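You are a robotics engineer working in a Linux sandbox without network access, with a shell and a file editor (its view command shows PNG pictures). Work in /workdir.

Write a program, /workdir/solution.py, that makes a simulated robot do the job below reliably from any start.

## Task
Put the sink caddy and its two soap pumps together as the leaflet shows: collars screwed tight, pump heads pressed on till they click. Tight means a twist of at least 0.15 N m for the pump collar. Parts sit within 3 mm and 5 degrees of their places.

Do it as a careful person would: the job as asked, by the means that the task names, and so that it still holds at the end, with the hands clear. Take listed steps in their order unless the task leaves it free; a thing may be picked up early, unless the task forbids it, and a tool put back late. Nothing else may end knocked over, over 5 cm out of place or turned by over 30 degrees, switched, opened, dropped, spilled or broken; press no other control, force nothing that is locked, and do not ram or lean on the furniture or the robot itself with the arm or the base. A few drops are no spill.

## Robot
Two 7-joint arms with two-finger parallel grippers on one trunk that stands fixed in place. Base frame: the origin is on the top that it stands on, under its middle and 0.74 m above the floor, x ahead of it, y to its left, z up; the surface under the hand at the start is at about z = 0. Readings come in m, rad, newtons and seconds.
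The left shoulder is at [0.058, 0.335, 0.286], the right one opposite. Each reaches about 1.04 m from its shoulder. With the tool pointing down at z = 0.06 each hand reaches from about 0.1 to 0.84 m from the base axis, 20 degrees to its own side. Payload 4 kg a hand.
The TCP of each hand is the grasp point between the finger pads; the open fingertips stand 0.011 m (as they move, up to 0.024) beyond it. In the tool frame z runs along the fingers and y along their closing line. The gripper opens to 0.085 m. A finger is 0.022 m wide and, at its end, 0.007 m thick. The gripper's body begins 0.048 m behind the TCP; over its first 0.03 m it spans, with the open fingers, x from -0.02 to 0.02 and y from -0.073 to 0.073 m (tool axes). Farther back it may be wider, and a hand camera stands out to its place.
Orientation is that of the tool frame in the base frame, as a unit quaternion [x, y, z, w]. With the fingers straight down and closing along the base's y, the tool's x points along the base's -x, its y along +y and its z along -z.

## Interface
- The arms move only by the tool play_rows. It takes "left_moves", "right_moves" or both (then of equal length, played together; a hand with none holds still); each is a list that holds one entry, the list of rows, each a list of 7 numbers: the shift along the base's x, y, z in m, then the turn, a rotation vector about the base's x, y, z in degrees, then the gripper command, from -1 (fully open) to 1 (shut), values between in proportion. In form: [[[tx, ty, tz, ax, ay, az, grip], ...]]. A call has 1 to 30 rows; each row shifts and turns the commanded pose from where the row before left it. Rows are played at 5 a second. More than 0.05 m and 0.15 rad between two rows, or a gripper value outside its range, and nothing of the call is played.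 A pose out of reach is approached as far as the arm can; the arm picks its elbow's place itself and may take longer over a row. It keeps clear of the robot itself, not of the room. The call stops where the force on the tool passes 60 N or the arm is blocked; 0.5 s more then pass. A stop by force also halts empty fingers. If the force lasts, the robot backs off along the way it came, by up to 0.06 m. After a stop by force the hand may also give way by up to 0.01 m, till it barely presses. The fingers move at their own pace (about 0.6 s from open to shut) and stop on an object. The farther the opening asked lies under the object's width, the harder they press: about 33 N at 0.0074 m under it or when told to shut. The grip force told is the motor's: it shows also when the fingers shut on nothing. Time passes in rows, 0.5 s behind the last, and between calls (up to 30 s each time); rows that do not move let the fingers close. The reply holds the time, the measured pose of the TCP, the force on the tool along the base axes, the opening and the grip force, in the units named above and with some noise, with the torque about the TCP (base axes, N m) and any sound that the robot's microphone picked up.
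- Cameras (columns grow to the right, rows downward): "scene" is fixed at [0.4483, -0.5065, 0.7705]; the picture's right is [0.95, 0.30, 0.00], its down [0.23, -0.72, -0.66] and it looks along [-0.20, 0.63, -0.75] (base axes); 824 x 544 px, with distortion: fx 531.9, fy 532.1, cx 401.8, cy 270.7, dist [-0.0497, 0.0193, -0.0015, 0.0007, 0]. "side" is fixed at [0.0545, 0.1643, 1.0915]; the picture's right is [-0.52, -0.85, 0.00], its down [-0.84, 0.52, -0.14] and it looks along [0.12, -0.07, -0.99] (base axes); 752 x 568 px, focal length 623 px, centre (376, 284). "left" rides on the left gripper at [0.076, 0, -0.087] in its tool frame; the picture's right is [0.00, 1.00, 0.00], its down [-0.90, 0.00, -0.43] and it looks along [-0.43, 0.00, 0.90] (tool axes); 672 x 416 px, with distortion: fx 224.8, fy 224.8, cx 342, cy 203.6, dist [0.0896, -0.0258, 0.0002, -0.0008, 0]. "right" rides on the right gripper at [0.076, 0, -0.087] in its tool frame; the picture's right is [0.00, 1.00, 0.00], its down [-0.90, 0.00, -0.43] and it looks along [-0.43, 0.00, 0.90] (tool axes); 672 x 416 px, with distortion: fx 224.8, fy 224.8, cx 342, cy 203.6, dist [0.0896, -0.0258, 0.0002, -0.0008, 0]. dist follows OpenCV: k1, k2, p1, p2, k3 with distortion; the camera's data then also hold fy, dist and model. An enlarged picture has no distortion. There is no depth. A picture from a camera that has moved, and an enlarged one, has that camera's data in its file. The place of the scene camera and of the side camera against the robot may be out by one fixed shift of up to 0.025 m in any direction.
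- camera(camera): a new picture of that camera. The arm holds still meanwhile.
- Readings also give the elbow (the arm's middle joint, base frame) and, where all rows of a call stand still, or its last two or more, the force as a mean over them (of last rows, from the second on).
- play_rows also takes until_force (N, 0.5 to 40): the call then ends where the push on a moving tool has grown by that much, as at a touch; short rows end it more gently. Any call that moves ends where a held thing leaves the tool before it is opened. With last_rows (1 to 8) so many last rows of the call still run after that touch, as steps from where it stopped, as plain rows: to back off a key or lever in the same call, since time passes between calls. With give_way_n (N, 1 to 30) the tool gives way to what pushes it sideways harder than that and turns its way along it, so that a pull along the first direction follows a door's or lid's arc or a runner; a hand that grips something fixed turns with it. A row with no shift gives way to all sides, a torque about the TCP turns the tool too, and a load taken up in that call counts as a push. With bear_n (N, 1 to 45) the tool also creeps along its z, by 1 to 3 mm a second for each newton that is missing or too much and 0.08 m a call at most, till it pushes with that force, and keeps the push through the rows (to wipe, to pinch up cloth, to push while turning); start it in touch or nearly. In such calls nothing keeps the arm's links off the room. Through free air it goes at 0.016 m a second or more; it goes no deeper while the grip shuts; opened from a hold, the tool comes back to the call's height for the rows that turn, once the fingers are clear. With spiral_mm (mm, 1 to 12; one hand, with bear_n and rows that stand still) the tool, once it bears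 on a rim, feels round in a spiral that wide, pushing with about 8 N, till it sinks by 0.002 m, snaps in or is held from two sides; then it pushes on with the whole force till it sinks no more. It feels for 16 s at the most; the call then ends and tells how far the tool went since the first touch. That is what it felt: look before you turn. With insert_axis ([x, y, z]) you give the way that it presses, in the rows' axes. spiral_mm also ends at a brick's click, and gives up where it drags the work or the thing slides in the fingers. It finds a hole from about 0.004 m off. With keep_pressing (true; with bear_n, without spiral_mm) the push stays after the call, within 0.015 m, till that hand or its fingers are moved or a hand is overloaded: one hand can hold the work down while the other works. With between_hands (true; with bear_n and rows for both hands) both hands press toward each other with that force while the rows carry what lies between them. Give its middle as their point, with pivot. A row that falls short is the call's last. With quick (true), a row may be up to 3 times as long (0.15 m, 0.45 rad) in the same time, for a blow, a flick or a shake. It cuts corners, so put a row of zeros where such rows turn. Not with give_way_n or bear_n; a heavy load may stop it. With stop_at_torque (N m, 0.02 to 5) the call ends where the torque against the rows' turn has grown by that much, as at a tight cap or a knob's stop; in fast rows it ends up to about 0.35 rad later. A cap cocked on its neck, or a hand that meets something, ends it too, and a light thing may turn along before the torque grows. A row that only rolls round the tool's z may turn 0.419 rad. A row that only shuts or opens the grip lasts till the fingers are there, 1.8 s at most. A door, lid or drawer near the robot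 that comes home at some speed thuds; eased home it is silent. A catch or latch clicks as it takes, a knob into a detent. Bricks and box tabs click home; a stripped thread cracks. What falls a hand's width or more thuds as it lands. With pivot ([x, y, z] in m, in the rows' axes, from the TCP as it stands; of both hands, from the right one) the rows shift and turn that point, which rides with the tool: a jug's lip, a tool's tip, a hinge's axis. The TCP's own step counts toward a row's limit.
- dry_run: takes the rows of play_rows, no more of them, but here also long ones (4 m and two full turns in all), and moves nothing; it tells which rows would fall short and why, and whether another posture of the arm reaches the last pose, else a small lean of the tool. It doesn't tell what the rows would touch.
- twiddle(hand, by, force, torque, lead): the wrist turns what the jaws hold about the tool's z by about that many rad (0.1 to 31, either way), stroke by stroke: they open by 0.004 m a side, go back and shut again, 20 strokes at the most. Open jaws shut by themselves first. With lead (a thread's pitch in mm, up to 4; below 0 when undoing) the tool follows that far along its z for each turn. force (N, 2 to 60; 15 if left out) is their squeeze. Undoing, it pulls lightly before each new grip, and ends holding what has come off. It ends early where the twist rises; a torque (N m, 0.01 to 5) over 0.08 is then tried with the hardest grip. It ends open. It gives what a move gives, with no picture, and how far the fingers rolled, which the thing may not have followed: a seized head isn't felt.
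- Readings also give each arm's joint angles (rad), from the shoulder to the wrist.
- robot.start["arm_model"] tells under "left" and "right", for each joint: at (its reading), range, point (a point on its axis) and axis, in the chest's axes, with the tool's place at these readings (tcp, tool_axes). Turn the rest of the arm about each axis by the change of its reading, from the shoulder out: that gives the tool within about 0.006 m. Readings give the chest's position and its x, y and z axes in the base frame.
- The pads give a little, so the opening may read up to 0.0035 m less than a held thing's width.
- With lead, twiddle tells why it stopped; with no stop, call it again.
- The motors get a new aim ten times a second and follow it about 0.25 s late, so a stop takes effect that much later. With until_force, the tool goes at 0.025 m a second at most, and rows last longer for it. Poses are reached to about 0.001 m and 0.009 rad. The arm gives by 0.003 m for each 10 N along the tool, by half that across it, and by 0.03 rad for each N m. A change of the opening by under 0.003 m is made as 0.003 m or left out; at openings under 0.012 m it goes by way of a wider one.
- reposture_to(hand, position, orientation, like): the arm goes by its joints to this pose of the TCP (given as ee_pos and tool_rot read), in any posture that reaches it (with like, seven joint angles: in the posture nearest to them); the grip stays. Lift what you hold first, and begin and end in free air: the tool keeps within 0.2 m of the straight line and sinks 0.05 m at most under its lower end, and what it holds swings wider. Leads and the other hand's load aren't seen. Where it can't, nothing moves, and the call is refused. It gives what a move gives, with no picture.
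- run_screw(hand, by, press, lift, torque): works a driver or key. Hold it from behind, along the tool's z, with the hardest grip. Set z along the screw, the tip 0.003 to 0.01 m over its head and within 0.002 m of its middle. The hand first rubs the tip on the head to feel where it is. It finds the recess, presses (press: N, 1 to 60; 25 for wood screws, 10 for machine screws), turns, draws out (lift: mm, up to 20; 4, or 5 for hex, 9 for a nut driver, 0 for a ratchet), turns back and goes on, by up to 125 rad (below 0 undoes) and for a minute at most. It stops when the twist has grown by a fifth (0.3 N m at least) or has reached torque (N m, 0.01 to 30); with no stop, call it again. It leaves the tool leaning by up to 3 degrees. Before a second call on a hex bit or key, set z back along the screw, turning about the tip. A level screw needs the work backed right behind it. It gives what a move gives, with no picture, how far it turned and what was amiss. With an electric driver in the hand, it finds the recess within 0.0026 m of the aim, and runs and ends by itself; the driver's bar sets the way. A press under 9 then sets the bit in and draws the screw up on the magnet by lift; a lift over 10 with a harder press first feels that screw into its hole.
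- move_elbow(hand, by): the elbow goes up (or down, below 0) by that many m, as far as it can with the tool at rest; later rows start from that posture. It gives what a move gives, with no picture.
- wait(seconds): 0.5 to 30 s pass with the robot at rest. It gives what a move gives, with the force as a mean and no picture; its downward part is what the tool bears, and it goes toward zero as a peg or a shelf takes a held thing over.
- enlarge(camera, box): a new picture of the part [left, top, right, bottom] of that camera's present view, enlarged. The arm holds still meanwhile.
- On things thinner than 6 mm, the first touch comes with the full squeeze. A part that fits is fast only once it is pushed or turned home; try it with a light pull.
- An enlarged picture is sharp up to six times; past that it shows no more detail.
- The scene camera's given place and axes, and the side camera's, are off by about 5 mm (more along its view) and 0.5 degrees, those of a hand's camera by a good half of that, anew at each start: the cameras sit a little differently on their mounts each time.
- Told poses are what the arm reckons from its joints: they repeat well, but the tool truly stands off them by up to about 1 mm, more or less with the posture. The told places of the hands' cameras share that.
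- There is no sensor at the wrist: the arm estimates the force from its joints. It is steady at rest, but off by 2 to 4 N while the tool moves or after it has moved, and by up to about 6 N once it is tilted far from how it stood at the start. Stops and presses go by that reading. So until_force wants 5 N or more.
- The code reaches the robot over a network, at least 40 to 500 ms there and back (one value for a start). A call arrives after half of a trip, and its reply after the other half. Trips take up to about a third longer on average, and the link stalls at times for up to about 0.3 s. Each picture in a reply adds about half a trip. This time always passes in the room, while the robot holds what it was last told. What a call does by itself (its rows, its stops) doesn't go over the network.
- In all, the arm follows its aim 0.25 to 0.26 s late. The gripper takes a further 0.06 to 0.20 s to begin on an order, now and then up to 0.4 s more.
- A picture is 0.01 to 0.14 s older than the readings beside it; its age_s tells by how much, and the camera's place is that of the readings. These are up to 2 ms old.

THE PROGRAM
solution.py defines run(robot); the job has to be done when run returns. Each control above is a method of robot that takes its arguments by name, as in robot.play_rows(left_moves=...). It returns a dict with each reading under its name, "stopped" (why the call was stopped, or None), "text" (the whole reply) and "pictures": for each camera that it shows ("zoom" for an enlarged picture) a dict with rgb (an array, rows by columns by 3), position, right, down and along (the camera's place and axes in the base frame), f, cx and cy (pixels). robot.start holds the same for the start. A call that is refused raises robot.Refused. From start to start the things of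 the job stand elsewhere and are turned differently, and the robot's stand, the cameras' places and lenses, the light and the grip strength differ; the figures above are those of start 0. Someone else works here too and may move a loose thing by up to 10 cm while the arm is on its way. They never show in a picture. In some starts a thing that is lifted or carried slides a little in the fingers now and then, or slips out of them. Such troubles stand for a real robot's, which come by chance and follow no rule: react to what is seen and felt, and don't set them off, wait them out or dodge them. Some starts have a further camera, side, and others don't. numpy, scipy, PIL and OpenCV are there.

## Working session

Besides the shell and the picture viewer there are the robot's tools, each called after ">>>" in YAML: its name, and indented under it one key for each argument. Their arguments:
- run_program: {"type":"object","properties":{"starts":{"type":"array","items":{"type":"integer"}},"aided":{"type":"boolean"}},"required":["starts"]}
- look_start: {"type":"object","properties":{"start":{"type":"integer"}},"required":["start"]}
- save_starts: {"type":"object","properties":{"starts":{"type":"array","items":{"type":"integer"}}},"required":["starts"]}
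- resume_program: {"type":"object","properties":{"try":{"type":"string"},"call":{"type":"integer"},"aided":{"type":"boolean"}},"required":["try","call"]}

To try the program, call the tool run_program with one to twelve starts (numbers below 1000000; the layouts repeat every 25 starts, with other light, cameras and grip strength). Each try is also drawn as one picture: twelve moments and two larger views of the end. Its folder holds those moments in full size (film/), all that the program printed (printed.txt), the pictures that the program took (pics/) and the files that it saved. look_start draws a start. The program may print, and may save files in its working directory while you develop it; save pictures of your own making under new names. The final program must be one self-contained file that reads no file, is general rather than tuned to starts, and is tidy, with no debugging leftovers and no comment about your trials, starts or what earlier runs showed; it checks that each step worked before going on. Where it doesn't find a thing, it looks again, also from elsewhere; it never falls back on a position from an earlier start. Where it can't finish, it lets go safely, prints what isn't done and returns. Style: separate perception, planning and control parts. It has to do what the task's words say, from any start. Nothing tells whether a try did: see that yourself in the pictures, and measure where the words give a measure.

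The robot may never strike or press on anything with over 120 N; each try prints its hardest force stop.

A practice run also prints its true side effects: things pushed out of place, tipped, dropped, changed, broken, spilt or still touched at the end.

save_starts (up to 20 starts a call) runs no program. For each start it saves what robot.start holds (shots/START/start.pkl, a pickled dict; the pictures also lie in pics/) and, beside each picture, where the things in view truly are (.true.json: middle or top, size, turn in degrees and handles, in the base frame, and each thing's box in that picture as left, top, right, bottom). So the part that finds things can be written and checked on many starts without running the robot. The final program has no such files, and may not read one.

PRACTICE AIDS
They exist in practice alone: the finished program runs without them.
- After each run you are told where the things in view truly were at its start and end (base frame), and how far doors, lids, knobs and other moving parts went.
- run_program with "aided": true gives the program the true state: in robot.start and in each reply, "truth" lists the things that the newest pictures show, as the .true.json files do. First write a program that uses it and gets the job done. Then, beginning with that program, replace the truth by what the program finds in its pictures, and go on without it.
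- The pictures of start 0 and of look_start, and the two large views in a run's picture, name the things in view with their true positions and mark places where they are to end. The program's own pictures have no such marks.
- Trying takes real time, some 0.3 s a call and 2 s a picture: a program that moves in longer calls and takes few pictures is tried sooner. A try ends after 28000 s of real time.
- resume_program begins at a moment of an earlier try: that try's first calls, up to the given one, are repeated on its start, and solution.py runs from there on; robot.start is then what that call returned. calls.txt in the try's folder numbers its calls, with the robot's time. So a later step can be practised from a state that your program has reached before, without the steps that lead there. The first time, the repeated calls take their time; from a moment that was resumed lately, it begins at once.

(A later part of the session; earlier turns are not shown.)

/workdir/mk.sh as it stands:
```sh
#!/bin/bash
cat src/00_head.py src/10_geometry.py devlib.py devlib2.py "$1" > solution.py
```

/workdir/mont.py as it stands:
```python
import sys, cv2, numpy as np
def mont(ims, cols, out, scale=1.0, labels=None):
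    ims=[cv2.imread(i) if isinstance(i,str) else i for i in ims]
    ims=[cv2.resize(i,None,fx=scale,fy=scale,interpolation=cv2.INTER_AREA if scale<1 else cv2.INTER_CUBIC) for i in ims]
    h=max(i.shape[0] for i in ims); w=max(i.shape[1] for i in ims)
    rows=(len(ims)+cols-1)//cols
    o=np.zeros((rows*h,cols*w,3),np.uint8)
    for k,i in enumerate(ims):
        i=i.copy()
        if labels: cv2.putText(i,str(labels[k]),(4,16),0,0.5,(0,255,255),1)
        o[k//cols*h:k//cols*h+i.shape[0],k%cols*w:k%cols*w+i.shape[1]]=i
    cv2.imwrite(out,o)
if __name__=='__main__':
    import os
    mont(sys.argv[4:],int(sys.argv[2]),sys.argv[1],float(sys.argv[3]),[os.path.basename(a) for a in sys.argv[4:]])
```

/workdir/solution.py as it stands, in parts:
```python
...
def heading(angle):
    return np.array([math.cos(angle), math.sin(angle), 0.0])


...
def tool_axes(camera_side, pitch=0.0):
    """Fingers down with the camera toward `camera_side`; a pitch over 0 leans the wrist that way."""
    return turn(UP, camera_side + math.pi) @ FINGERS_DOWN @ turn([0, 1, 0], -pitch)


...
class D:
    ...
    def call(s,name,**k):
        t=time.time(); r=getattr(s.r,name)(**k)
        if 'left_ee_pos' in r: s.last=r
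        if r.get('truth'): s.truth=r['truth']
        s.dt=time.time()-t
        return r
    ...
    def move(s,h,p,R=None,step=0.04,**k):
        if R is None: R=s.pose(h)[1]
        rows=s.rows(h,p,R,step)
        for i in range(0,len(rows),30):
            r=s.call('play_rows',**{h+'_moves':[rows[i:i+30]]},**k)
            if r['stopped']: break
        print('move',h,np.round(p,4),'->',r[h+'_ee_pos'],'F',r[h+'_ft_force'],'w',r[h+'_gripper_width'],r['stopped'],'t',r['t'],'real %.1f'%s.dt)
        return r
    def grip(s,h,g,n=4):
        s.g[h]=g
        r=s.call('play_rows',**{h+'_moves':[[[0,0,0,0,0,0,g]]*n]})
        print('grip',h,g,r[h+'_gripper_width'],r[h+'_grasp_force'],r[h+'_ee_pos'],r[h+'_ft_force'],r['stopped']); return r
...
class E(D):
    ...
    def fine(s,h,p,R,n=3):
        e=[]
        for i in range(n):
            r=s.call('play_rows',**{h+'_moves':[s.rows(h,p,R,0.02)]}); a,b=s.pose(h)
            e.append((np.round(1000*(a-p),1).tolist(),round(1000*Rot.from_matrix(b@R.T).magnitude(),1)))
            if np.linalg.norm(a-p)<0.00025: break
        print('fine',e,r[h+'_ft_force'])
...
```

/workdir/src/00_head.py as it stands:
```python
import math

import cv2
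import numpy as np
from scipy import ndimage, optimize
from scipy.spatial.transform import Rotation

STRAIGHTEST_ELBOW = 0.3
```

>>> resume_program:
  try: "007_start0"
  call: 63
  aided: true

```text
start 0: the program crashed; ended at 158 s after 56 calls; force stops 0; side effects: none; picture: runs/008_start0/film.png
truly, at the start (base frame, m): sink caddy middle [0.3, 0.078, 0.018], turned -168.0 degrees; amber soap bottle middle [0.216, 0.221, 0.052], turned -105.0 degrees; pump barrel middle [0.224, -0.188, 0.072], turned 153.0 degrees; pump spring middle [0.14, 0.229, 0.013], turned -145.0 degrees; pump plunger middle [0.143, -0.147, 0.041], turned 153.0 degrees; green soap bottle middle [0.311, -0.231, 0.052], turned -24.0 degrees; pump barrel middle [0.184, -0.168, 0.072], turned 153.0 degrees; pump spring middle [0.415, -0.238, 0.013], turned 7.0 degrees; pump plunger middle [0.108, -0.129, 0.041], turned 153.0 degrees; brush cup middle [0.207, 0.382, 0.024], turned 62.0 degrees; pot brush middle [0.374, 0.276, 0.041], turned 76.0 degrees; pump collar middle [0.296, 0.287, 0.015], turned 55.0 degrees; pump head middle [0.368, 0.349, 0.012], turned -153.0 degrees; pump collar middle [0.098, 0.074, 0.015], turned -171.0 degrees; pump head middle [0.492, -0.011, 0.012], turned -60.0 degrees; thumb nut middle [0.385, 0.608, 0.008], turned 180.0 degrees
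truly, at the end (base frame, m): sink caddy middle [0.3, 0.078, 0.018], turned -168.0 degrees; amber soap bottle middle [0.216, 0.221, 0.052], turned -105.0 degrees; pump barrel middle [0.375, 0.094, 0.072], turned 106.0 degrees; pump spring middle [0.14, 0.229, 0.013], turned -145.0 degrees; pump plunger middle [0.143, -0.147, 0.041], turned 153.0 degrees; green soap bottle middle [0.375, 0.094, 0.06], turned -78.0 degrees; pump barrel middle [0.184, -0.168, 0.072], turned 153.0 degrees; pump spring middle [0.366, 0.219, 0.006], turned -1.0 degrees; pump plunger middle [0.108, -0.129, 0.041], turned 153.0 degrees; brush cup middle [0.207, 0.382, 0.024], turned 62.0 degrees; pot brush middle [0.374, 0.276, 0.041], turned 76.0 degrees; pump collar middle [0.296, 0.287, 0.015], turned 55.0 degrees; pump head middle [0.368, 0.349, 0.012], turned -153.0 degrees; pump collar middle [0.098, 0.074, 0.015], turned -171.0 degrees; pump head middle [0.492, -0.011, 0.012], turned -60.0 degrees; leaflet middle [0.601, 0.266, 0.133], turned -86.0 degrees
1] F [-0.1, 3.8, -1.2] w 0.0198 None t 142.3 real 1.7
zoom [341, 124, 435, 182] 7.24 times; it has an f, cx and cy of its own real 1.1
[{'name': 'pump barrel', 'centre': [0.375, 0.094, 0.072], 'size': [0.025, 0.025, 0.107], 'yaw': 106.0, 'tilt': 0, 'foot_top_z': [0.018, 0.125]}, {'name': 'green soap bottle', 'centre': [0.375, 0.094, 0.06], 'size': [0.052, 0.052, 0.104], 'yaw': -78.0, 'tilt': 0, 'foot_top_z': [0.008, 0.112]}]
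move left [0.35 0.25 0.3 ] -> [0.3508, 0.248, 0.3016] F [0.1, -1.3, 1.0] w 0.0198 None t 144.8 real 2.0
rp left [0.3974 0.2191 0.2659] err [-0.1  0.   0.1] dq [-0.05  0.2  -0.5   0.57 -0.62 -0.32  1.63] t 148.5 real 3.1 None
move left [0.3974 0.2191 0.2359] -> [0.3975, 0.219, 0.2357] F [1.3, -1.3, -1.4] w 0.0198 None t 149.3 real 0.7
zoom [287, 139, 399, 208] 6.03 times; it has an f, cx and cy of its own real 1.8
move right [ 0.3  -0.05  0.25] -> [0.4195, 0.058, 0.2164] F [1.0, -1.8, -0.5] w 0.0198 None t 150.6 real 0.9
grip right -0.17647058823529416 0.0499 0.0 [0.4195, 0.058, 0.2163] [1.0, -1.7, -0.4] None
move right [0.098 0.074 0.22 ] -> [0.417, 0.0568, 0.2163] F [0.8, -2.0, -0.1] w 0.0499 None t 152.7 real 0.7
fine [([316.1, -18.0, 151.1], 1563.2)] [1.6, -2.7, -0.3]
fine [([313.2, -18.8, 180.1], 1555.4), ([310.7, -19.9, 179.0], 1555.4), ([307.7, -20.5, 177.7], 1543.3)] [2.2, -1.5, -0.6]
grip right 1 0.0 26.6 [0.4056, 0.0536, 0.2115] [1.9, -2.0, -0.8] None
Traceback (most recent call last):
  File "solution.py", line 247, in run
    pick('right',[0.098,0.074],0.034,90,0.05); put('right','left',T,0.21,0.11,0,0.04,0.035,0)
    ~~~~^^^^^^^^^^^^^^^^^^^^^^^^^^^^^^^^^^^^^
  File "solution.py", line 224, in pick
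    d.zoom(H,[P[0],P[1],z-0.015],0.025); d.move(H,[P[0],P[1],0.22],step=0.03)
    ~~~~~~^^^^^^^^^^^^^^^^^^^^^^^^^^^^^
  File "solution.py", line 190, in zoom
    r=s.call('enlarge',camera=h,box=box); print('zoom',box,r['text'][:80],'real %.1f'%s.dt); return r
  File "solution.py", line 162, in call
    t=time.time(); r=getattr(s.r,name)(**k)
                     ~~~~~~~~~~~~~~~~~^^^^^
Refused: -146 is not a number from 0 to 416
```

```bash
cd /workdir; R=$(ls -d runs/* | tail -1); echo $R; cat $R/printed.txt | grep -v ^zoom | grep -v "^    {'stopped" | cut -c1-530 | sed 's/the commanded pose.*got//'; tail -2 $R/calls.txt; cd $R/pics; python3 /workdir/mont.py /workdir/tmp/a.png 4 0.55 $(ls *zoom.png | tail -16)
```

```text
runs/008_start0
move left [0.45 0.45 0.35] -> [0.4499, 0.4508, 0.3503] F [-1.2, -1.9, 0.3] w 0.0851 None t 98.6 real 1.9
move right [0.3  0.1  0.25] -> [0.3168, 0.0795, 0.2611] F [2.4, -0.6, -0.9] w 0.0851 None t 102.0 real 2.6
grip right 0.2941176470588236 0.0301 0.1 [0.317, 0.0793, 0.2611] [2.4, -0.5, -0.9] None
move right [0.14  0.229 0.22 ] -> [0.3157, 0.0799, 0.2602] F [1.8, -1.2, -2.0] w 0.0301 None t 104.3 real 0.8
fine [([172.8, -148.0, 186.6], 292.9)] [1.5, -1.2, -0.6]
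fine [([167.1, -145.4, 208.8], 287.4), ([164.7, -145.0, 205.6], 287.4), ([162.4, -143.9, 202.2], 288.0)] [1.3, 0.7, -1.1]
grip right 1 0.0 25.0 [0.3025, 0.085, 0.242] [1.3, 0.7, -1.2] None
move right [0.14  0.229 0.22 ] -> [0.2991, 0.0868, 0.2407] F [0.9, 1.0, -1.0] w 0.0 None t 110.2 real 0.9
move right [0.3755 0.095  0.22  ] -> [0.3016, 0.0862, 0.2407] F [1.4, 0.7, -1.1] w 0.0 None t 111.1 real 0.8
fine [([-71.2, -9.4, 66.8], 278.7), ([-68.1, -10.3, 64.3], 270.5), ([-65.5, -10.9, 61.8], 270.5)] [1.2, 0.3, -1.8]
move right [0.3755 0.095  0.14  ] -> [0.3693, 0.0942, 0.149] F [2.9, -0.8, 0.8] w 0.0 stopped in row 23 (right hand): the force on the tool changed by as much as was asked;  t 119.1 real 4.9
grip right 0.5294117647058824 0.0198 0.2 [0.3681, 0.0941, 0.1483] [1.0, -1.6, 0.1] None
move right [0.4247 0.0863 0.22  ] -> [0.4184, 0.0845, 0.2122] F [2.0, -0.9, -0.2] w 0.0198 None t 122.2 real 2.1
[{'name': 'pump barrel', 'centre': [0.375, 0.094, 0.072], 'size': [0.025, 0.025, 0.107], 'yaw': 106.0, 'tilt': 0, 'foot_top_z': [0.018, 0.125]}, {'name': 'green soap bottle', 'centre': [0.375, 0.094, 0.06], 'size': [0.052, 0.052, 0.104], 'yaw': -78.0, 'tilt': 0, 'foot_top_z': [0.008, 0.112]}]
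move right [ 0.45 -0.35  0.3 ] -> [0.4199, 0.0588, 0.2165] F [1.2, -0.4, 0.5] w 0.0198 None t 123.3 real 0.7
move left [0.35 0.15 0.28] -> [0.3499, 0.15, 0.2801] F [1.5, 0.1, 0.0] w 0.0851 None t 126.4 real 1.9
move left [ 0.2  -0.05  0.25] -> [0.343, 0.1373, 0.2783] F [14.5, 13.4, 0.2] w 0.0851 None t 127.2 real 0.9
grip left 0.2941176470588236 0.0304 2.9 [0.344, 0.1353, 0.2831] [12.6, 10.5, 8.0] None
move left [ 0.1435 -0.147   0.22  ] -> [0.344, 0.1354, 0.2831] F [12.7, 10.5, 7.9] w 0.0304 None t 129.3 real 0.8
fine [([200.5, 282.4, 175.1], 938.4)] [12.6, 10.6, 8.0]
fine [([200.5, 282.4, 205.1], 938.4), ([200.5, 282.4, 205.1], 938.4), ([200.5, 282.4, 205.1], 938.4)] [12.6, 10.5, 8.0]
grip left 1 0.0 27.0 [0.3376, 0.1337, 0.2764] [1.2, 4.1, -0.2] None
move left [ 0.1435 -0.147   0.22  ] -> [0.3373, 0.1335, 0.2766] F [0.7, 3.5, -0.7] w 0.0 None t 135.1 real 1.2
move left [0.3755 0.095  0.22  ] -> [0.3381, 0.1327, 0.2765] F [0.3, 5.7, 0.9] w 0.0 None t 135.9 real 1.0
fine [([-37.5, 37.8, 81.5], 882.2), ([-37.5, 37.8, 81.5], 882.2), ([-37.5, 37.8, 81.5], 882.2)] [0.4, 5.6, 0.7]
move left [0.3755 0.095  0.14  ] -> [0.3387, 0.1327, 0.2757] F [-0.1, 6.3, 2.1] w 0.0 None t 139.6 real 1.5
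grip left 0.5294117647058824 0.0198 0.0 [0.3367, 0.1316, 0.2742] [-0.1, 3.8, -1.2] None
move left [0.3309 0.1177 0.22  ] -> [0.3367, 0.1316, 0.2741] F [-0.1, 3.8, -1.2] w 0.0198 None t 142.3 real 1.7
[{'name': 'pump barrel', 'centre': [0.375, 0.094, 0.072], 'size': [0.025, 0.025, 0.107], 'yaw': 106.0, 'tilt': 0, 'foot_top_z': [0.018, 0.125]}, {'name': 'green soap bottle', 'centre': [0.375, 0.094, 0.06], 'size': [0.052, 0.052, 0.104], 'yaw': -78.0, 'tilt': 0, 'foot_top_z': [0.008, 0.112]}]
move left [0.35 0.25 0.3 ] -> [0.3508, 0.248, 0.3016] F [0.1, -1.3, 1.0] w 0.0198 None t 144.8 real 2.0
rp left [0.3974 0.2191 0.2659] err [-0.1  0.   0.1] dq [-0.05  0.2  -0.5   0.57 -0.62 -0.32  1.63] t 148.5 real 3.1 None
move left [0.3974 0.2191 0.2359] -> [0.3975, 0.219, 0.2357] F [1.3, -1.3, -1.4] w 0.0198 None t 149.3 real 0.7
move right [ 0.3  -0.05  0.25] -> [0.4195, 0.058, 0.2164] F [1.0, -1.8, -0.5] w 0.0198 None t 150.6 real 0.9
grip right -0.17647058823529416 0.0499 0.0 [0.4195, 0.058, 0.2163] [1.0, -1.7, -0.4] None
move right [0.098 0.074 0.22 ] -> [0.417, 0.0568, 0.2163] F [0.8, -2.0, -0.1] w 0.0499 None t 152.7 real 0.7
fine [([316.1, -18.0, 151.1], 1563.2)] [1.6, -2.7, -0.3]
fine [([313.2, -18.8, 180.1], 1555.4), ([310.7, -19.9, 179.0], 1555.4), ([307.7, -20.5, 177.7], 1543.3)] [2.2, -1.5, -0.6]
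grip right 1 0.0 26.6 [0.4056, 0.0536, 0.2115] [1.9, -2.0, -0.8] None
Traceback (most recent call last):
  File "solution.py", line 247, in run
    pick('right',[0.098,0.074],0.034,90,0.05); put('right','left',T,0.21,0.11,0,0.04,0.035,0)
    ~~~~^^^^^^^^^^^^^^^^^^^^^^^^^^^^^^^^^^^^^
  File "solution.py", line 224, in pick
    d.zoom(H,[P[0],P[1],z-0.015],0.025); d.move(H,[P[0],P[1],0.22],step=0.03)
    ~~~~~~^^^^^^^^^^^^^^^^^^^^^^^^^^^^^
  File "solution.py", line 190, in zoom
    r=s.call('enlarge',camera=h,box=box); print('zoom',box,r['text'][:80],'real %.1f'%s.dt); return r
  File "solution.py", line 162, in call
    t=time.time(); r=getattr(s.r,name)(**k)
                     ~~~~~~~~~~~~~~~~~^^^^^
Refused: -146 is not a number from 0 to 416
117 156.1 s play_rows
118 157.5 s play_rows
```

View /workdir/tmp/a.png

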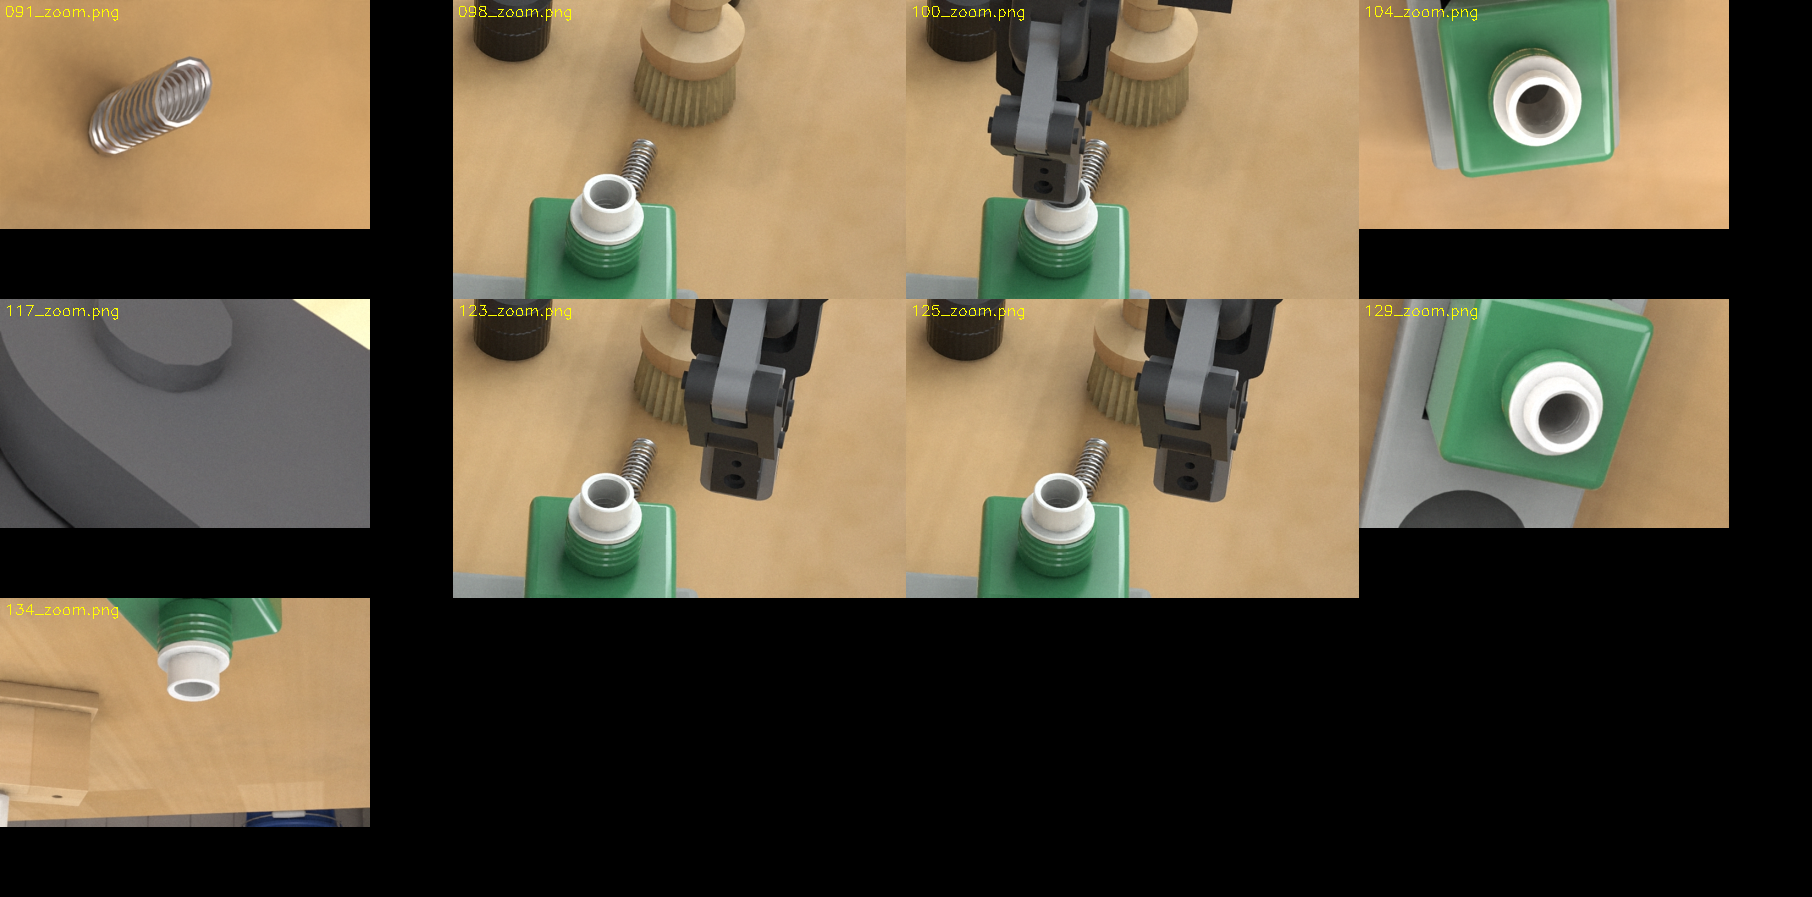

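```bash
cd /workdir
cat > e7.py <<'EOF'
def run(robot):
    d=E(robot); rad=np.radians; H='right'; t0=time.time(); print('begin',t0)
    aim=np.array(d.last['right_ee_pos'])
    def row(rows,**k):
        nonlocal aim
        r=d.call('play_rows',right_moves=[[[*x,0,0,0,d.g[H]] for x in rows]],**k); aim=aim+np.sum(rows,0)
        print(np.round(1000*np.sum(rows,0),1),'err',np.round(1000*(r['right_ee_pos']-aim),1),r['right_tool_rot'],r['right_ft_force'])
    row([[0,-0.03,-0.02]]*4)
    for i in range(4): row([[0,0,-0.005]])
    row([[0,0,0]]*3); row([[0,0,0]]*8)
    row([[0.0005,0,-0.003]]);row([[0.0005,0,-0.003]]);row([[0,0.0005,-0.003]]);row([[0,0.0005,-0.003]]);row([[0,-0.0005,-0.003]]);row([[0,-0.0005,-0.003]])
    for i in range(4): row([[0.0005,0,0]])
    for i in range(4): row([[0,0.0005,0]])
    row([[0,0,-0.005]]*4,until_force=6); row([[0,0,-0.002]]*4,until_force=6); row([[0,0,0.005]]*4); row([[0,0,-0.005]]*4)
    # carry the caddy
    ax=heading(rad(12)); C=np.array([0.3,0.078,0]); R=tool_axes(rad(12)); n=heading(rad(102))
    d.grip(H,-1,1); d.move(H,C+[0,0,0.15],R); d.fine(H,C+[0,0,0.06],R); d.move(H,C+[0,0,0.025],R,step=0.005,until_force=8); d.grip(H,1,1)
    print(d.call('wait',seconds=1)['right_ft_force'])
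    d.move(H,C+[0,0,0.05],R,step=0.005); print(d.call('wait',seconds=1)['right_ft_force']); d.call('camera',camera='right')
    d.move(H,C+[0,-0.1,0.05],tool_axes(rad(-25)),step=0.01);d.move(H,C+[0,-0.1,0.02],step=0.005,until_force=6); d.grip(H,-1,1); d.move(H,C+[0,-0.1,0.2])
    print('end',time.time())
EOF
./mk.sh e7.py
```

```text
(no output)
```

>>> run_program:
  starts: [50,75,100]
  aided: true

```text
start 50: the program ran to its end; ended at 53 s after 40 calls; force stops 0; side effects: none; picture: runs/009_start50/film.png
truly, at the start (base frame, m): sink caddy middle [0.3, 0.078, 0.018], turned -168.0 degrees; amber soap bottle middle [0.216, 0.221, 0.052], turned -105.0 degrees; pump barrel middle [0.224, -0.187, 0.072], turned 153.0 degrees; pump spring middle [0.14, 0.229, 0.013], turned -145.0 degrees; pump plunger middle [0.144, -0.147, 0.041], turned 153.0 degrees; green soap bottle middle [0.311, -0.231, 0.052], turned -24.0 degrees; pump barrel middle [0.185, -0.168, 0.072], turned 153.0 degrees; pump spring middle [0.415, -0.238, 0.013], turned 7.0 degrees; pump plunger middle [0.108, -0.129, 0.041], turned 153.0 degrees; brush cup middle [0.206, 0.382, 0.024], turned 62.0 degrees; pot brush middle [0.374, 0.276, 0.041], turned 76.0 degrees; pump collar middle [0.296, 0.287, 0.015], turned 55.0 degrees; pump head middle [0.368, 0.349, 0.012], turned -153.0 degrees; pump collar middle [0.098, 0.074, 0.015], turned -171.0 degrees; pump head middle [0.492, -0.011, 0.012], turned -60.0 degrees; thumb nut middle [0.385, 0.608, 0.008], turned 180.0 degrees
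truly, at the end (base frame, m): sink caddy middle [0.301, -0.021, 0.018], turned 155.0 degrees; amber soap bottle middle [0.216, 0.221, 0.052], turned -105.0 degrees; pump barrel middle [0.224, -0.187, 0.072], turned 153.0 degrees; pump spring middle [0.14, 0.229, 0.013], turned -145.0 degrees; pump plunger middle [0.144, -0.147, 0.041], turned 153.0 degrees; green soap bottle middle [0.311, -0.231, 0.052], turned -24.0 degrees; pump barrel middle [0.185, -0.168, 0.072], turned 153.0 degrees; pump spring middle [0.415, -0.238, 0.013], turned 7.0 degrees; pump plunger middle [0.108, -0.129, 0.041], turned 153.0 degrees; brush cup middle [0.206, 0.382, 0.024], turned 62.0 degrees; pot brush middle [0.374, 0.276, 0.041], turned 76.0 degrees; pump collar middle [0.296, 0.287, 0.015], turned 55.0 degrees; pump head middle [0.368, 0.349, 0.012], turned -153.0 degrees; pump collar middle [0.098, 0.074, 0.015], turned -171.0 degrees; pump head middle [0.492, -0.011, 0.012], turned -60.0 degrees; drip stand middle [0.165, -0.158, 0.038], turned -117.0 degrees
.0] [-0.8, 0.8, 3.8]
[ 0.   0.5 -3. ] err [ 0.3 -0.4  0. ] [-0.003, 1.0, -0.001, 0.0] [1.0, -1.0, 2.8]
[ 0.   0.5 -3. ] err [0.2 0.  0.1] [-0.003, 1.0, -0.001, -0.001] [1.7, -1.0, 2.4]
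[ 0.  -0.5 -3. ] err [ 0.2  0.6 -0.3] [-0.003, 1.0, -0.001, -0.001] [1.4, -1.9, 2.8]
[ 0.  -0.5 -3. ] err [ 0.5 -0.3  0.3] [-0.003, 1.0, -0.001, 0.0] [0.0, -1.2, 2.6]
[0.5 0.  0. ] err [-0.2 -0.4  0.2] [-0.003, 1.0, -0.001, 0.0] [0.0, -1.2, 2.6]
[0.5 0.  0. ] err [ 0.4 -0.3  0.1] [-0.003, 1.0, -0.001, 0.0] [0.2, -0.4, 2.3]
[0.5 0.  0. ] err [-0.2 -0.3  0. ] [-0.003, 1.0, -0.001, 0.0] [0.2, -0.3, 2.2]
[0.5 0.  0. ] err [ 0.4 -0.6  0.1] [-0.003, 1.0, -0.001, 0.0] [-0.2, 1.0, 2.1]
[0.  0.5 0. ] err [ 0.3  0.2 -0.2] [-0.003, 1.0, -0.001, 0.0] [0.1, 0.1, 2.5]
[0.  0.5 0. ] err [ 0.3 -0.4 -0.2] [-0.003, 1.0, -0.001, 0.0] [0.0, -0.1, 2.6]
[0.  0.5 0. ] err [-0.5  0.3  0. ] [-0.003, 1.0, -0.001, 0.0] [-0.5, -0.5, 0.6]
[0.  0.5 0. ] err [-0.5 -0.3  0. ] [-0.003, 1.0, -0.001, 0.0] [-0.4, -0.5, 0.8]
[  0.   0. -20.] err [-0.1  0.2 -0.3] [-0.003, 1.0, -0.001, -0.001] [1.0, 0.6, 1.2]
[ 0.  0. -8.] err [ 0.   0.1 -0.3] [-0.003, 1.0, -0.001, 0.0] [0.6, 0.2, 2.5]
[ 0.  0. 20.] err [-0.3 -0.2  0.1] [-0.003, 1.0, -0.001, 0.0] [0.9, 2.6, 1.7]
[  0.   0. -20.] err [-0.3 -0.2 -0.2] [-0.003, 1.0, -0.001, -0.001] [-0.2, -1.3, 2.7]
grip right -1 0.0851 0.0 [0.3781, -0.0949, 0.1288] [-0.3, -1.4, 2.6] None
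move right [0.3   0.078 0.15 ] -> [0.3003, 0.0774, 0.1498] F [0.1, -1.2, 2.4] w 0.0851 None t 32.7 real 3.8
fine [([0.1, 0.2, -0.9], 7.3), ([0.3, 0.1, 0.5], 6.1), ([0.2, 0.2, 0.4], 5.7)] [0.0, 0.2, 2.1]
move right [0.3   0.078 0.025] -> [0.2995, 0.0772, 0.0248] F [0.4, 0.5, 1.4] w 0.0851 None t 38.4 real 1.5
grip right 1 0.0802 43.4 [0.2994, 0.0773, 0.0253] [0.7, -0.2, 3.7] None
[1.8, -0.6, 2.0]
move right [0.3   0.078 0.05 ] -> [0.2999, 0.078, 0.0497] F [0.4, -0.4, -5.3] w 0.0802 None t 43.6 real 1.9
[0.2, -0.2, -5.6]
move right [ 0.3   -0.022  0.05 ] -> [0.3004, -0.0222, 0.0495] F [0.9, 0.6, -6.6] w 0.0802 None t 48.4 real 2.9
move right [ 0.3   -0.022  0.02 ] -> [0.2999, -0.0215, 0.0319] F [-0.3, -0.5, -5.0] w 0.0802 stopped in row 5 (right hand): the force on the tool changed by as much as was asked; the commanded pose now lies on the row's line, as far along as the tool got t 50.2 real 1.5
grip right -1 0.0851 0.3 [0.2999, -0.0219, 0.0321] [0.8, 0.3, 2.3] None
move right [ 0.3   -0.022  0.2  ] -> [0.2992, -0.0223, 0.2002] F [-0.4, 0.0, 1.9] w 0.0851 None t 53.0 real 2.1
end 1798070808.9623365

start 75: the program ran to its end; ended at 50 s after 38 calls; force stops 0; side effects: none; picture: runs/009_start75/film.png
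truly, at the start (base frame, m): sink caddy middle [0.3, 0.078, 0.018], turned -168.0 degrees; amber soap bottle middle [0.216, 0.221, 0.052], turned -105.0 degrees; pump barrel middle [0.224, -0.188, 0.072], turned 153.0 degrees; pump spring middle [0.14, 0.229, 0.013], turned -145.0 degrees; pump plunger middle [0.143, -0.147, 0.041], turned 153.0 degrees; green soap bottle middle [0.311, -0.231, 0.052], turned -24.0 degrees; pump barrel middle [0.184, -0.168, 0.072], turned 153.0 degrees; pump spring middle [0.415, -0.238, 0.013], turned 7.0 degrees; pump plunger middle [0.108, -0.129, 0.041], turned 153.0 degrees; brush cup middle [0.207, 0.382, 0.024], turned 62.0 degrees; pot brush middle [0.374, 0.276, 0.041], turned 76.0 degrees; pump collar middle [0.296, 0.287, 0.015], turned 55.0 degrees; pump head middle [0.368, 0.349, 0.012], turned -153.0 degrees; pump collar middle [0.098, 0.074, 0.015], turned -171.0 degrees; pump head middle [0.492, -0.011, 0.012], turned -60.0 degrees; thumb nut middle [0.385, 0.608, 0.008], turned 180.0 degrees
truly, at the end (base frame, m): sink caddy middle [0.3, -0.023, 0.018], turned 155.0 degrees; amber soap bottle middle [0.216, 0.221, 0.052], turned -105.0 degrees; pump barrel middle [0.224, -0.188, 0.072], turned 153.0 degrees; pump spring middle [0.14, 0.229, 0.013], turned -145.0 degrees; pump plunger middle [0.143, -0.147, 0.041], turned 153.0 degrees; green soap bottle middle [0.311, -0.231, 0.052], turned -24.0 degrees; pump barrel middle [0.184, -0.168, 0.072], turned 153.0 degrees; pump spring middle [0.415, -0.238, 0.013], turned 7.0 degrees; pump plunger middle [0.108, -0.129, 0.041], turned 153.0 degrees; brush cup middle [0.207, 0.382, 0.024], turned 62.0 degrees; pot brush middle [0.374, 0.276, 0.041], turned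 76.0 degrees; pump collar middle [0.296, 0.287, 0.015], turned 55.0 degrees; pump head middle [0.368, 0.349, 0.012], turned -153.0 degrees; pump collar middle [0.098, 0.074, 0.015], turned -171.0 degrees; pump head middle [0.492, -0.011, 0.012], turned -60.0 degrees; drip stand middle [0.165, -0.158, 0.038], turned -117.0 degrees
  0.2 -0.2] [0.0, 1.0, 0.0, 0.001] [-0.2, -1.2, 1.7]
[ 0.5  0.  -3. ] err [ 0.5  0.2 -0.3] [0.0, 1.0, 0.0, 0.001] [-1.0, -1.5, 1.5]
[ 0.   0.5 -3. ] err [-0.4  0.1  0.4] [0.0, 1.0, 0.0, 0.001] [-0.8, -1.2, 1.7]
[ 0.   0.5 -3. ] err [ 0.  -0.4 -0.1] [0.0, 1.0, 0.0, 0.001] [-0.7, -1.6, 1.9]
[ 0.  -0.5 -3. ] err [-0.1  0.2  0. ] [0.0, 1.0, 0.0, 0.001] [-1.4, -1.1, 1.9]
[ 0.  -0.5 -3. ] err [ 0.2 -0.4 -0.3] [0.0, 1.0, 0.0, 0.001] [-2.2, -1.2, 3.3]
[0.5 0.  0. ] err [-0.1 -0.1 -0.1] [0.0, 1.0, 0.0, 0.001] [-2.2, -1.2, 3.3]
[0.5 0.  0. ] err [ 0.3 -0.2  0. ] [0.0, 1.0, 0.0, 0.001] [-2.3, -1.3, 2.5]
[0.5 0.  0. ] err [-0.3 -0.3 -0.1] [0.0, 1.0, 0.0, 0.001] [-2.4, -1.3, 2.6]
[0.5 0.  0. ] err [ 0.4 -0.2  0.1] [0.0, 1.0, 0.0, 0.001] [-2.6, -1.4, 2.0]
[0.  0.5 0. ] err [ 0.3 -0.7  0. ] [0.0, 1.0, 0.0, 0.001] [-2.6, -1.4, 2.1]
[0.  0.5 0. ] err [ 0.2 -0.1 -0.3] [0.0, 1.0, 0.0, 0.001] [-2.4, -1.2, 1.8]
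[0.  0.5 0. ] err [0.4 0.3 0.1] [0.0, 1.0, 0.0, 0.001] [-2.1, -0.5, 1.7]
[0.  0.5 0. ] err [ 0.1 -0.2 -0.2] [0.0, 1.0, 0.0, 0.001] [-2.1, -0.9, 1.6]
[  0.   0. -20.] err [-0.2 -0.3 -0.4] [0.0, 1.0, 0.0, 0.001] [-1.8, -1.6, 0.6]
[ 0.  0. -8.] err [-0.2 -0.1  0.1] [0.0, 1.0, 0.0, 0.001] [-1.9, -0.4, 0.8]
[ 0.  0. 20.] err [0.7 0.5 0.3] [0.0, 1.0, 0.001, 0.001] [-1.3, -1.0, -2.1]
[  0.   0. -20.] err [ 0.2 -0.1 -0.5] [0.0, 1.0, 0.0, 0.001] [-1.1, 0.8, -0.7]
grip right -1 0.0852 0.0 [0.3743, -0.0555, 0.0835] [-1.1, 0.7, -0.7] None
move right [0.3   0.078 0.15 ] -> [0.301, 0.0792, 0.1504] F [-1.1, -2.6, 1.0] w 0.0852 None t 31.9 real 3.1
fine [([-0.1, -0.2, -0.1], 2.2)] [-0.4, -2.6, -0.1]
move right [0.3   0.078 0.025] -> [0.2998, 0.078, 0.0247] F [0.8, -0.9, 0.6] w 0.0852 None t 35.6 real 1.3
grip right 1 0.08 28.6 [0.2998, 0.0777, 0.0251] [0.8, -0.2, 1.2] None
[0.4, -0.1, 1.6]
move right [0.3   0.078 0.05 ] -> [0.3, 0.0789, 0.0501] F [-0.9, -1.0, -8.9] w 0.08 None t 40.4 real 1.7
[-0.9, -1.0, -8.9]
move right [ 0.3   -0.022  0.05 ] -> [0.2998, -0.0212, 0.0506] F [-0.7, 0.1, -7.8] w 0.08 None t 45.1 real 3.8
move right [ 0.3   -0.022  0.02 ] -> [0.2992, -0.0224, 0.0254] F [-0.6, 1.0, -5.7] w 0.08 stopped in row 7 (right hand): the force on the tool changed by as much as was asked; the commanded pose now lies on the row's line, as far along as the tool got t 47.2 real 2.1
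grip right -1 0.0852 0.0 [0.2992, -0.0221, 0.0255] [0.1, -0.5, -0.2] None
move right [ 0.3   -0.022  0.2  ] -> [0.3011, -0.0232, 0.2] F [-3.2, 0.5, -0.2] w 0.0852 None t 50.1 real 1.3
end 1798070806.745004

start 100: the program ran to its end; ended at 53 s after 40 calls; force stops 0; side effects: none; picture: runs/009_start100/film.png
truly, at the start (base frame, m): sink caddy middle [0.3, 0.078, 0.018], turned -168.0 degrees; amber soap bottle middle [0.216, 0.221, 0.052], turned -105.0 degrees; pump barrel middle [0.224, -0.188, 0.072], turned 153.0 degrees; pump spring middle [0.14, 0.229, 0.013], turned -145.0 degrees; pump plunger middle [0.143, -0.147, 0.041], turned 153.0 degrees; green soap bottle middle [0.311, -0.231, 0.052], turned -24.0 degrees; pump barrel middle [0.184, -0.168, 0.072], turned 153.0 degrees; pump spring middle [0.415, -0.238, 0.013], turned 7.0 degrees; pump plunger middle [0.108, -0.129, 0.041], turned 153.0 degrees; brush cup middle [0.207, 0.382, 0.024], turned 62.0 degrees; pot brush middle [0.374, 0.276, 0.041], turned 76.0 degrees; pump collar middle [0.296, 0.287, 0.015], turned 55.0 degrees; pump head middle [0.368, 0.349, 0.012], turned -153.0 degrees; pump collar middle [0.098, 0.074, 0.015], turned -171.0 degrees; pump head middle [0.492, -0.011, 0.012], turned -60.0 degrees; thumb nut middle [0.385, 0.546, 0.008], turned 180.0 degrees
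truly, at the end (base frame, m): sink caddy middle [0.3, -0.022, 0.018], turned 155.0 degrees; amber soap bottle middle [0.216, 0.221, 0.052], turned -105.0 degrees; pump barrel middle [0.224, -0.188, 0.072], turned 153.0 degrees; pump spring middle [0.14, 0.229, 0.013], turned -145.0 degrees; pump plunger middle [0.143, -0.147, 0.041], turned 153.0 degrees; green soap bottle middle [0.311, -0.231, 0.052], turned -24.0 degrees; pump barrel middle [0.184, -0.168, 0.072], turned 153.0 degrees; pump spring middle [0.415, -0.238, 0.013], turned 7.0 degrees; pump plunger middle [0.108, -0.129, 0.041], turned 153.0 degrees; brush cup middle [0.207, 0.382, 0.024], turned 62.0 degrees; pot brush middle [0.374, 0.276, 0.041], turned 76.0 degrees; pump collar middle [0.296, 0.287, 0.015], turned 55.0 degrees; pump head middle [0.368, 0.349, 0.012], turned -153.0 degrees; pump collar middle [0.098, 0.074, 0.015], turned -171.0 degrees; pump head middle [0.492, -0.011, 0.012], turned -60.0 degrees; drip stand middle [0.165, -0.158, 0.038], turned -117.0 degrees
.001] [-0.2, 0.8, 1.3]
[ 0.5  0.  -3. ] err [ 0.   0.7 -0.4] [0.001, 1.0, 0.0, 0.0] [-0.1, 0.4, 1.1]
[ 0.   0.5 -3. ] err [0.1 0.1 0. ] [0.001, 1.0, 0.0, 0.001] [0.7, -0.2, 0.6]
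[ 0.   0.5 -3. ] err [ 0.1  0.7 -0.5] [0.0, 1.0, 0.0, 0.0] [0.3, -0.4, 1.1]
[ 0.  -0.5 -3. ] err [ 0.2 -0.3  0. ] [0.001, 1.0, 0.0, 0.001] [0.2, 1.5, 0.2]
[ 0.  -0.5 -3. ] err [0.  0.2 0. ] [0.001, 1.0, 0.0, 0.0] [0.8, 0.3, 0.2]
[0.5 0.  0. ] err [-0.5  0.3  0. ] [0.0, 1.0, 0.0, 0.001] [0.9, 0.4, 0.1]
[0.5 0.  0. ] err [0.2 0.2 0.2] [0.001, 1.0, 0.0, 0.001] [0.5, 0.4, -0.2]
[0.5 0.  0. ] err [-0.5  0.2  0. ] [0.0, 1.0, 0.0, 0.001] [0.4, 0.3, -0.2]
[0.5 0.  0. ] err [0.1 0.3 0. ] [0.001, 1.0, 0.0, 0.001] [0.5, 0.9, -0.3]
[0.  0.5 0. ] err [ 0.  -0.2 -0.1] [0.0, 1.0, 0.0, 0.001] [0.5, 0.9, -0.2]
[0.  0.5 0. ] err [-0.1  0.5  0. ] [0.0, 1.0, 0.0, 0.001] [-0.6, -0.1, 0.0]
[0.  0.5 0. ] err [-0.1 -0.1 -0.1] [0.0, 1.0, 0.0, 0.001] [-0.6, -0.1, -0.1]
[0.  0.5 0. ] err [ 0.1  0.7 -0.2] [0.0, 1.0, 0.0, 0.001] [0.3, -0.7, -0.8]
[  0.   0. -20.] err [ 0.   0.3 -0.1] [0.001, 1.0, 0.0, 0.0] [-0.2, 0.2, 1.4]
[ 0.  0. -8.] err [ 0.2  0.5 -0.2] [0.0, 1.0, 0.0, 0.001] [0.0, -0.3, 1.5]
[ 0.  0. 20.] err [-0.3  0.1 -0.2] [0.0, 1.0, 0.0, 0.001] [-0.4, 0.4, -1.6]
[  0.   0. -20.] err [-0.4  0.3 -0.6] [0.0, 1.0, 0.0, 0.0] [1.0, 0.1, -0.2]
grip right -1 0.0851 0.0 [0.3735, -0.053, 0.0832] [1.0, 0.1, -0.2] None
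move right [0.3   0.078 0.15 ] -> [0.3, 0.0779, 0.1506] F [1.3, -1.5, -1.0] w 0.0851 None t 32.5 real 3.1
fine [([0.0, -1.1, -0.9], 1.2), ([-0.3, 0.3, 0.9], 3.0), ([0.0, 0.6, 0.2], 8.8)] [0.1, 1.0, -0.1]
move right [0.3   0.078 0.025] -> [0.301, 0.0774, 0.025] F [-0.5, 0.4, 0.8] w 0.0851 None t 38.2 real 1.5
grip right 1 0.0802 44.9 [0.3008, 0.0776, 0.0252] [0.7, 1.6, -0.9] None
[1.6, -1.9, 0.6]
move right [0.3   0.078 0.05 ] -> [0.2999, 0.0775, 0.0499] F [0.9, 0.1, -7.3] w 0.0802 None t 43.1 real 1.8
[1.0, 0.6, -8.4]
move right [ 0.3   -0.022  0.05 ] -> [0.2991, -0.0222, 0.0509] F [-0.4, 0.3, -8.1] w 0.0802 None t 47.7 real 2.8
move right [ 0.3   -0.022  0.02 ] -> [0.2997, -0.0219, 0.0252] F [-0.3, 0.8, -7.4] w 0.0802 stopped in row 7 (right hand): the force on the tool changed by as much as was asked; the commanded pose now lies on the row's line, as far along as the tool got t 50.0 real 2.0
grip right -1 0.0851 0.1 [0.2999, -0.0217, 0.0254] [-0.8, 0.1, -1.2] None
move right [ 0.3   -0.022  0.2  ] -> [0.2998, -0.023, 0.1998] F [1.1, 1.3, -2.6] w 0.0851 None t 52.8 real 1.2
end 1798070809.2859836
```

```bash
cd /workdir; R=$(ls -d runs/* | tail -1); cat $R/printed.txt | cut -c1-200; grep -h -E "^(begin|end)" $(ls -d runs/* | tail -3 | sed 's,$,/printed.txt,')
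```

```text
begin 1798070761.2862036
[   0. -120.  -80.] err [ 0.3 -0.4  0.2] [0.0, 1.0, 0.002, 0.001] [0.4, 0.1, -0.8]
[ 0.  0. -5.] err [ 0.4  0.4 -0.1] [0.0, 1.0, 0.0, 0.0] [0.1, -0.6, 0.8]
[ 0.  0. -5.] err [-0.2  0.3  0.2] [0.0, 1.0, 0.0, 0.001] [0.0, -1.4, 1.2]
[ 0.  0. -5.] err [ 0.1 -0.2  0.1] [0.0, 1.0, 0.0, 0.001] [-0.2, -1.3, 1.6]
[ 0.  0. -5.] err [0.3 0.2 0.1] [0.0, 1.0, 0.0, 0.001] [-0.5, -1.5, 1.5]
[0 0 0] err [0.3 0.2 0.4] [0.0, 1.0, 0.0, 0.001] [-0.6, -1.5, 1.5]
[0 0 0] err [0.3 0.2 0.3] [0.0, 1.0, 0.0, 0.001] [-0.5, -1.5, 1.5]
[ 0.5  0.  -3. ] err [ 0.1  0.2 -0.2] [0.0, 1.0, 0.0, 0.001] [-0.2, -1.2, 1.7]
[ 0.5  0.  -3. ] err [ 0.5  0.2 -0.3] [0.0, 1.0, 0.0, 0.001] [-1.0, -1.5, 1.5]
[ 0.   0.5 -3. ] err [-0.4  0.1  0.4] [0.0, 1.0, 0.0, 0.001] [-0.8, -1.2, 1.7]
[ 0.   0.5 -3. ] err [ 0.  -0.4 -0.1] [0.0, 1.0, 0.0, 0.001] [-0.7, -1.6, 1.9]
[ 0.  -0.5 -3. ] err [-0.1  0.2  0. ] [0.0, 1.0, 0.0, 0.001] [-1.4, -1.1, 1.9]
[ 0.  -0.5 -3. ] err [ 0.2 -0.4 -0.3] [0.0, 1.0, 0.0, 0.001] [-2.2, -1.2, 3.3]
[0.5 0.  0. ] err [-0.1 -0.1 -0.1] [0.0, 1.0, 0.0, 0.001] [-2.2, -1.2, 3.3]
[0.5 0.  0. ] err [ 0.3 -0.2  0. ] [0.0, 1.0, 0.0, 0.001] [-2.3, -1.3, 2.5]
[0.5 0.  0. ] err [-0.3 -0.3 -0.1] [0.0, 1.0, 0.0, 0.001] [-2.4, -1.3, 2.6]
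[0.5 0.  0. ] err [ 0.4 -0.2  0.1] [0.0, 1.0, 0.0, 0.001] [-2.6, -1.4, 2.0]
[0.  0.5 0. ] err [ 0.3 -0.7  0. ] [0.0, 1.0, 0.0, 0.001] [-2.6, -1.4, 2.1]
[0.  0.5 0. ] err [ 0.2 -0.1 -0.3] [0.0, 1.0, 0.0, 0.001] [-2.4, -1.2, 1.8]
[0.  0.5 0. ] err [0.4 0.3 0.1] [0.0, 1.0, 0.0, 0.001] [-2.1, -0.5, 1.7]
[0.  0.5 0. ] err [ 0.1 -0.2 -0.2] [0.0, 1.0, 0.0, 0.001] [-2.1, -0.9, 1.6]
[  0.   0. -20.] err [-0.2 -0.3 -0.4] [0.0, 1.0, 0.0, 0.001] [-1.8, -1.6, 0.6]
[ 0.  0. -8.] err [-0.2 -0.1  0.1] [0.0, 1.0, 0.0, 0.001] [-1.9, -0.4, 0.8]
[ 0.  0. 20.] err [0.7 0.5 0.3] [0.0, 1.0, 0.001, 0.001] [-1.3, -1.0, -2.1]
[  0.   0. -20.] err [ 0.2 -0.1 -0.5] [0.0, 1.0, 0.0, 0.001] [-1.1, 0.8, -0.7]
grip right -1 0.0852 0.0 [0.3743, -0.0555, 0.0835] [-1.1, 0.7, -0.7] None
move right [0.3   0.078 0.15 ] -> [0.301, 0.0792, 0.1504] F [-1.1, -2.6, 1.0] w 0.0852 None t 31.9 real 3.1
fine [([-0.1, -0.2, -0.1], 2.2)] [-0.4, -2.6, -0.1]
move right [0.3   0.078 0.025] -> [0.2998, 0.078, 0.0247] F [0.8, -0.9, 0.6] w 0.0852 None t 35.6 real 1.3
grip right 1 0.08 28.6 [0.2998, 0.0777, 0.0251] [0.8, -0.2, 1.2] None
[0.4, -0.1, 1.6]
move right [0.3   0.078 0.05 ] -> [0.3, 0.0789, 0.0501] F [-0.9, -1.0, -8.9] w 0.08 None t 40.4 real 1.7
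[-0.9, -1.0, -8.9]
move right [ 0.3   -0.022  0.05 ] -> [0.2998, -0.0212, 0.0506] F [-0.7, 0.1, -7.8] w 0.08 None t 45.1 real 3.8
move right [ 0.3   -0.022  0.02 ] -> [0.2992, -0.0224, 0.0254] F [-0.6, 1.0, -5.7] w 0.08 stopped in row 7 (right hand): the force on the tool changed by as much as was asked; the commanded pose now l
grip right -1 0.0852 0.0 [0.2992, -0.0221, 0.0255] [0.1, -0.5, -0.2] None
move right [ 0.3   -0.022  0.2  ] -> [0.3011, -0.0232, 0.2] F [-3.2, 0.5, -0.2] w 0.0852 None t 50.1 real 1.3
end 1798070806.745004
begin 1798070761.4156752
end 1798070809.2859836
begin 1798070761.395691
end 1798070808.9623365
begin 1798070761.2862036
end 1798070806.745004
```

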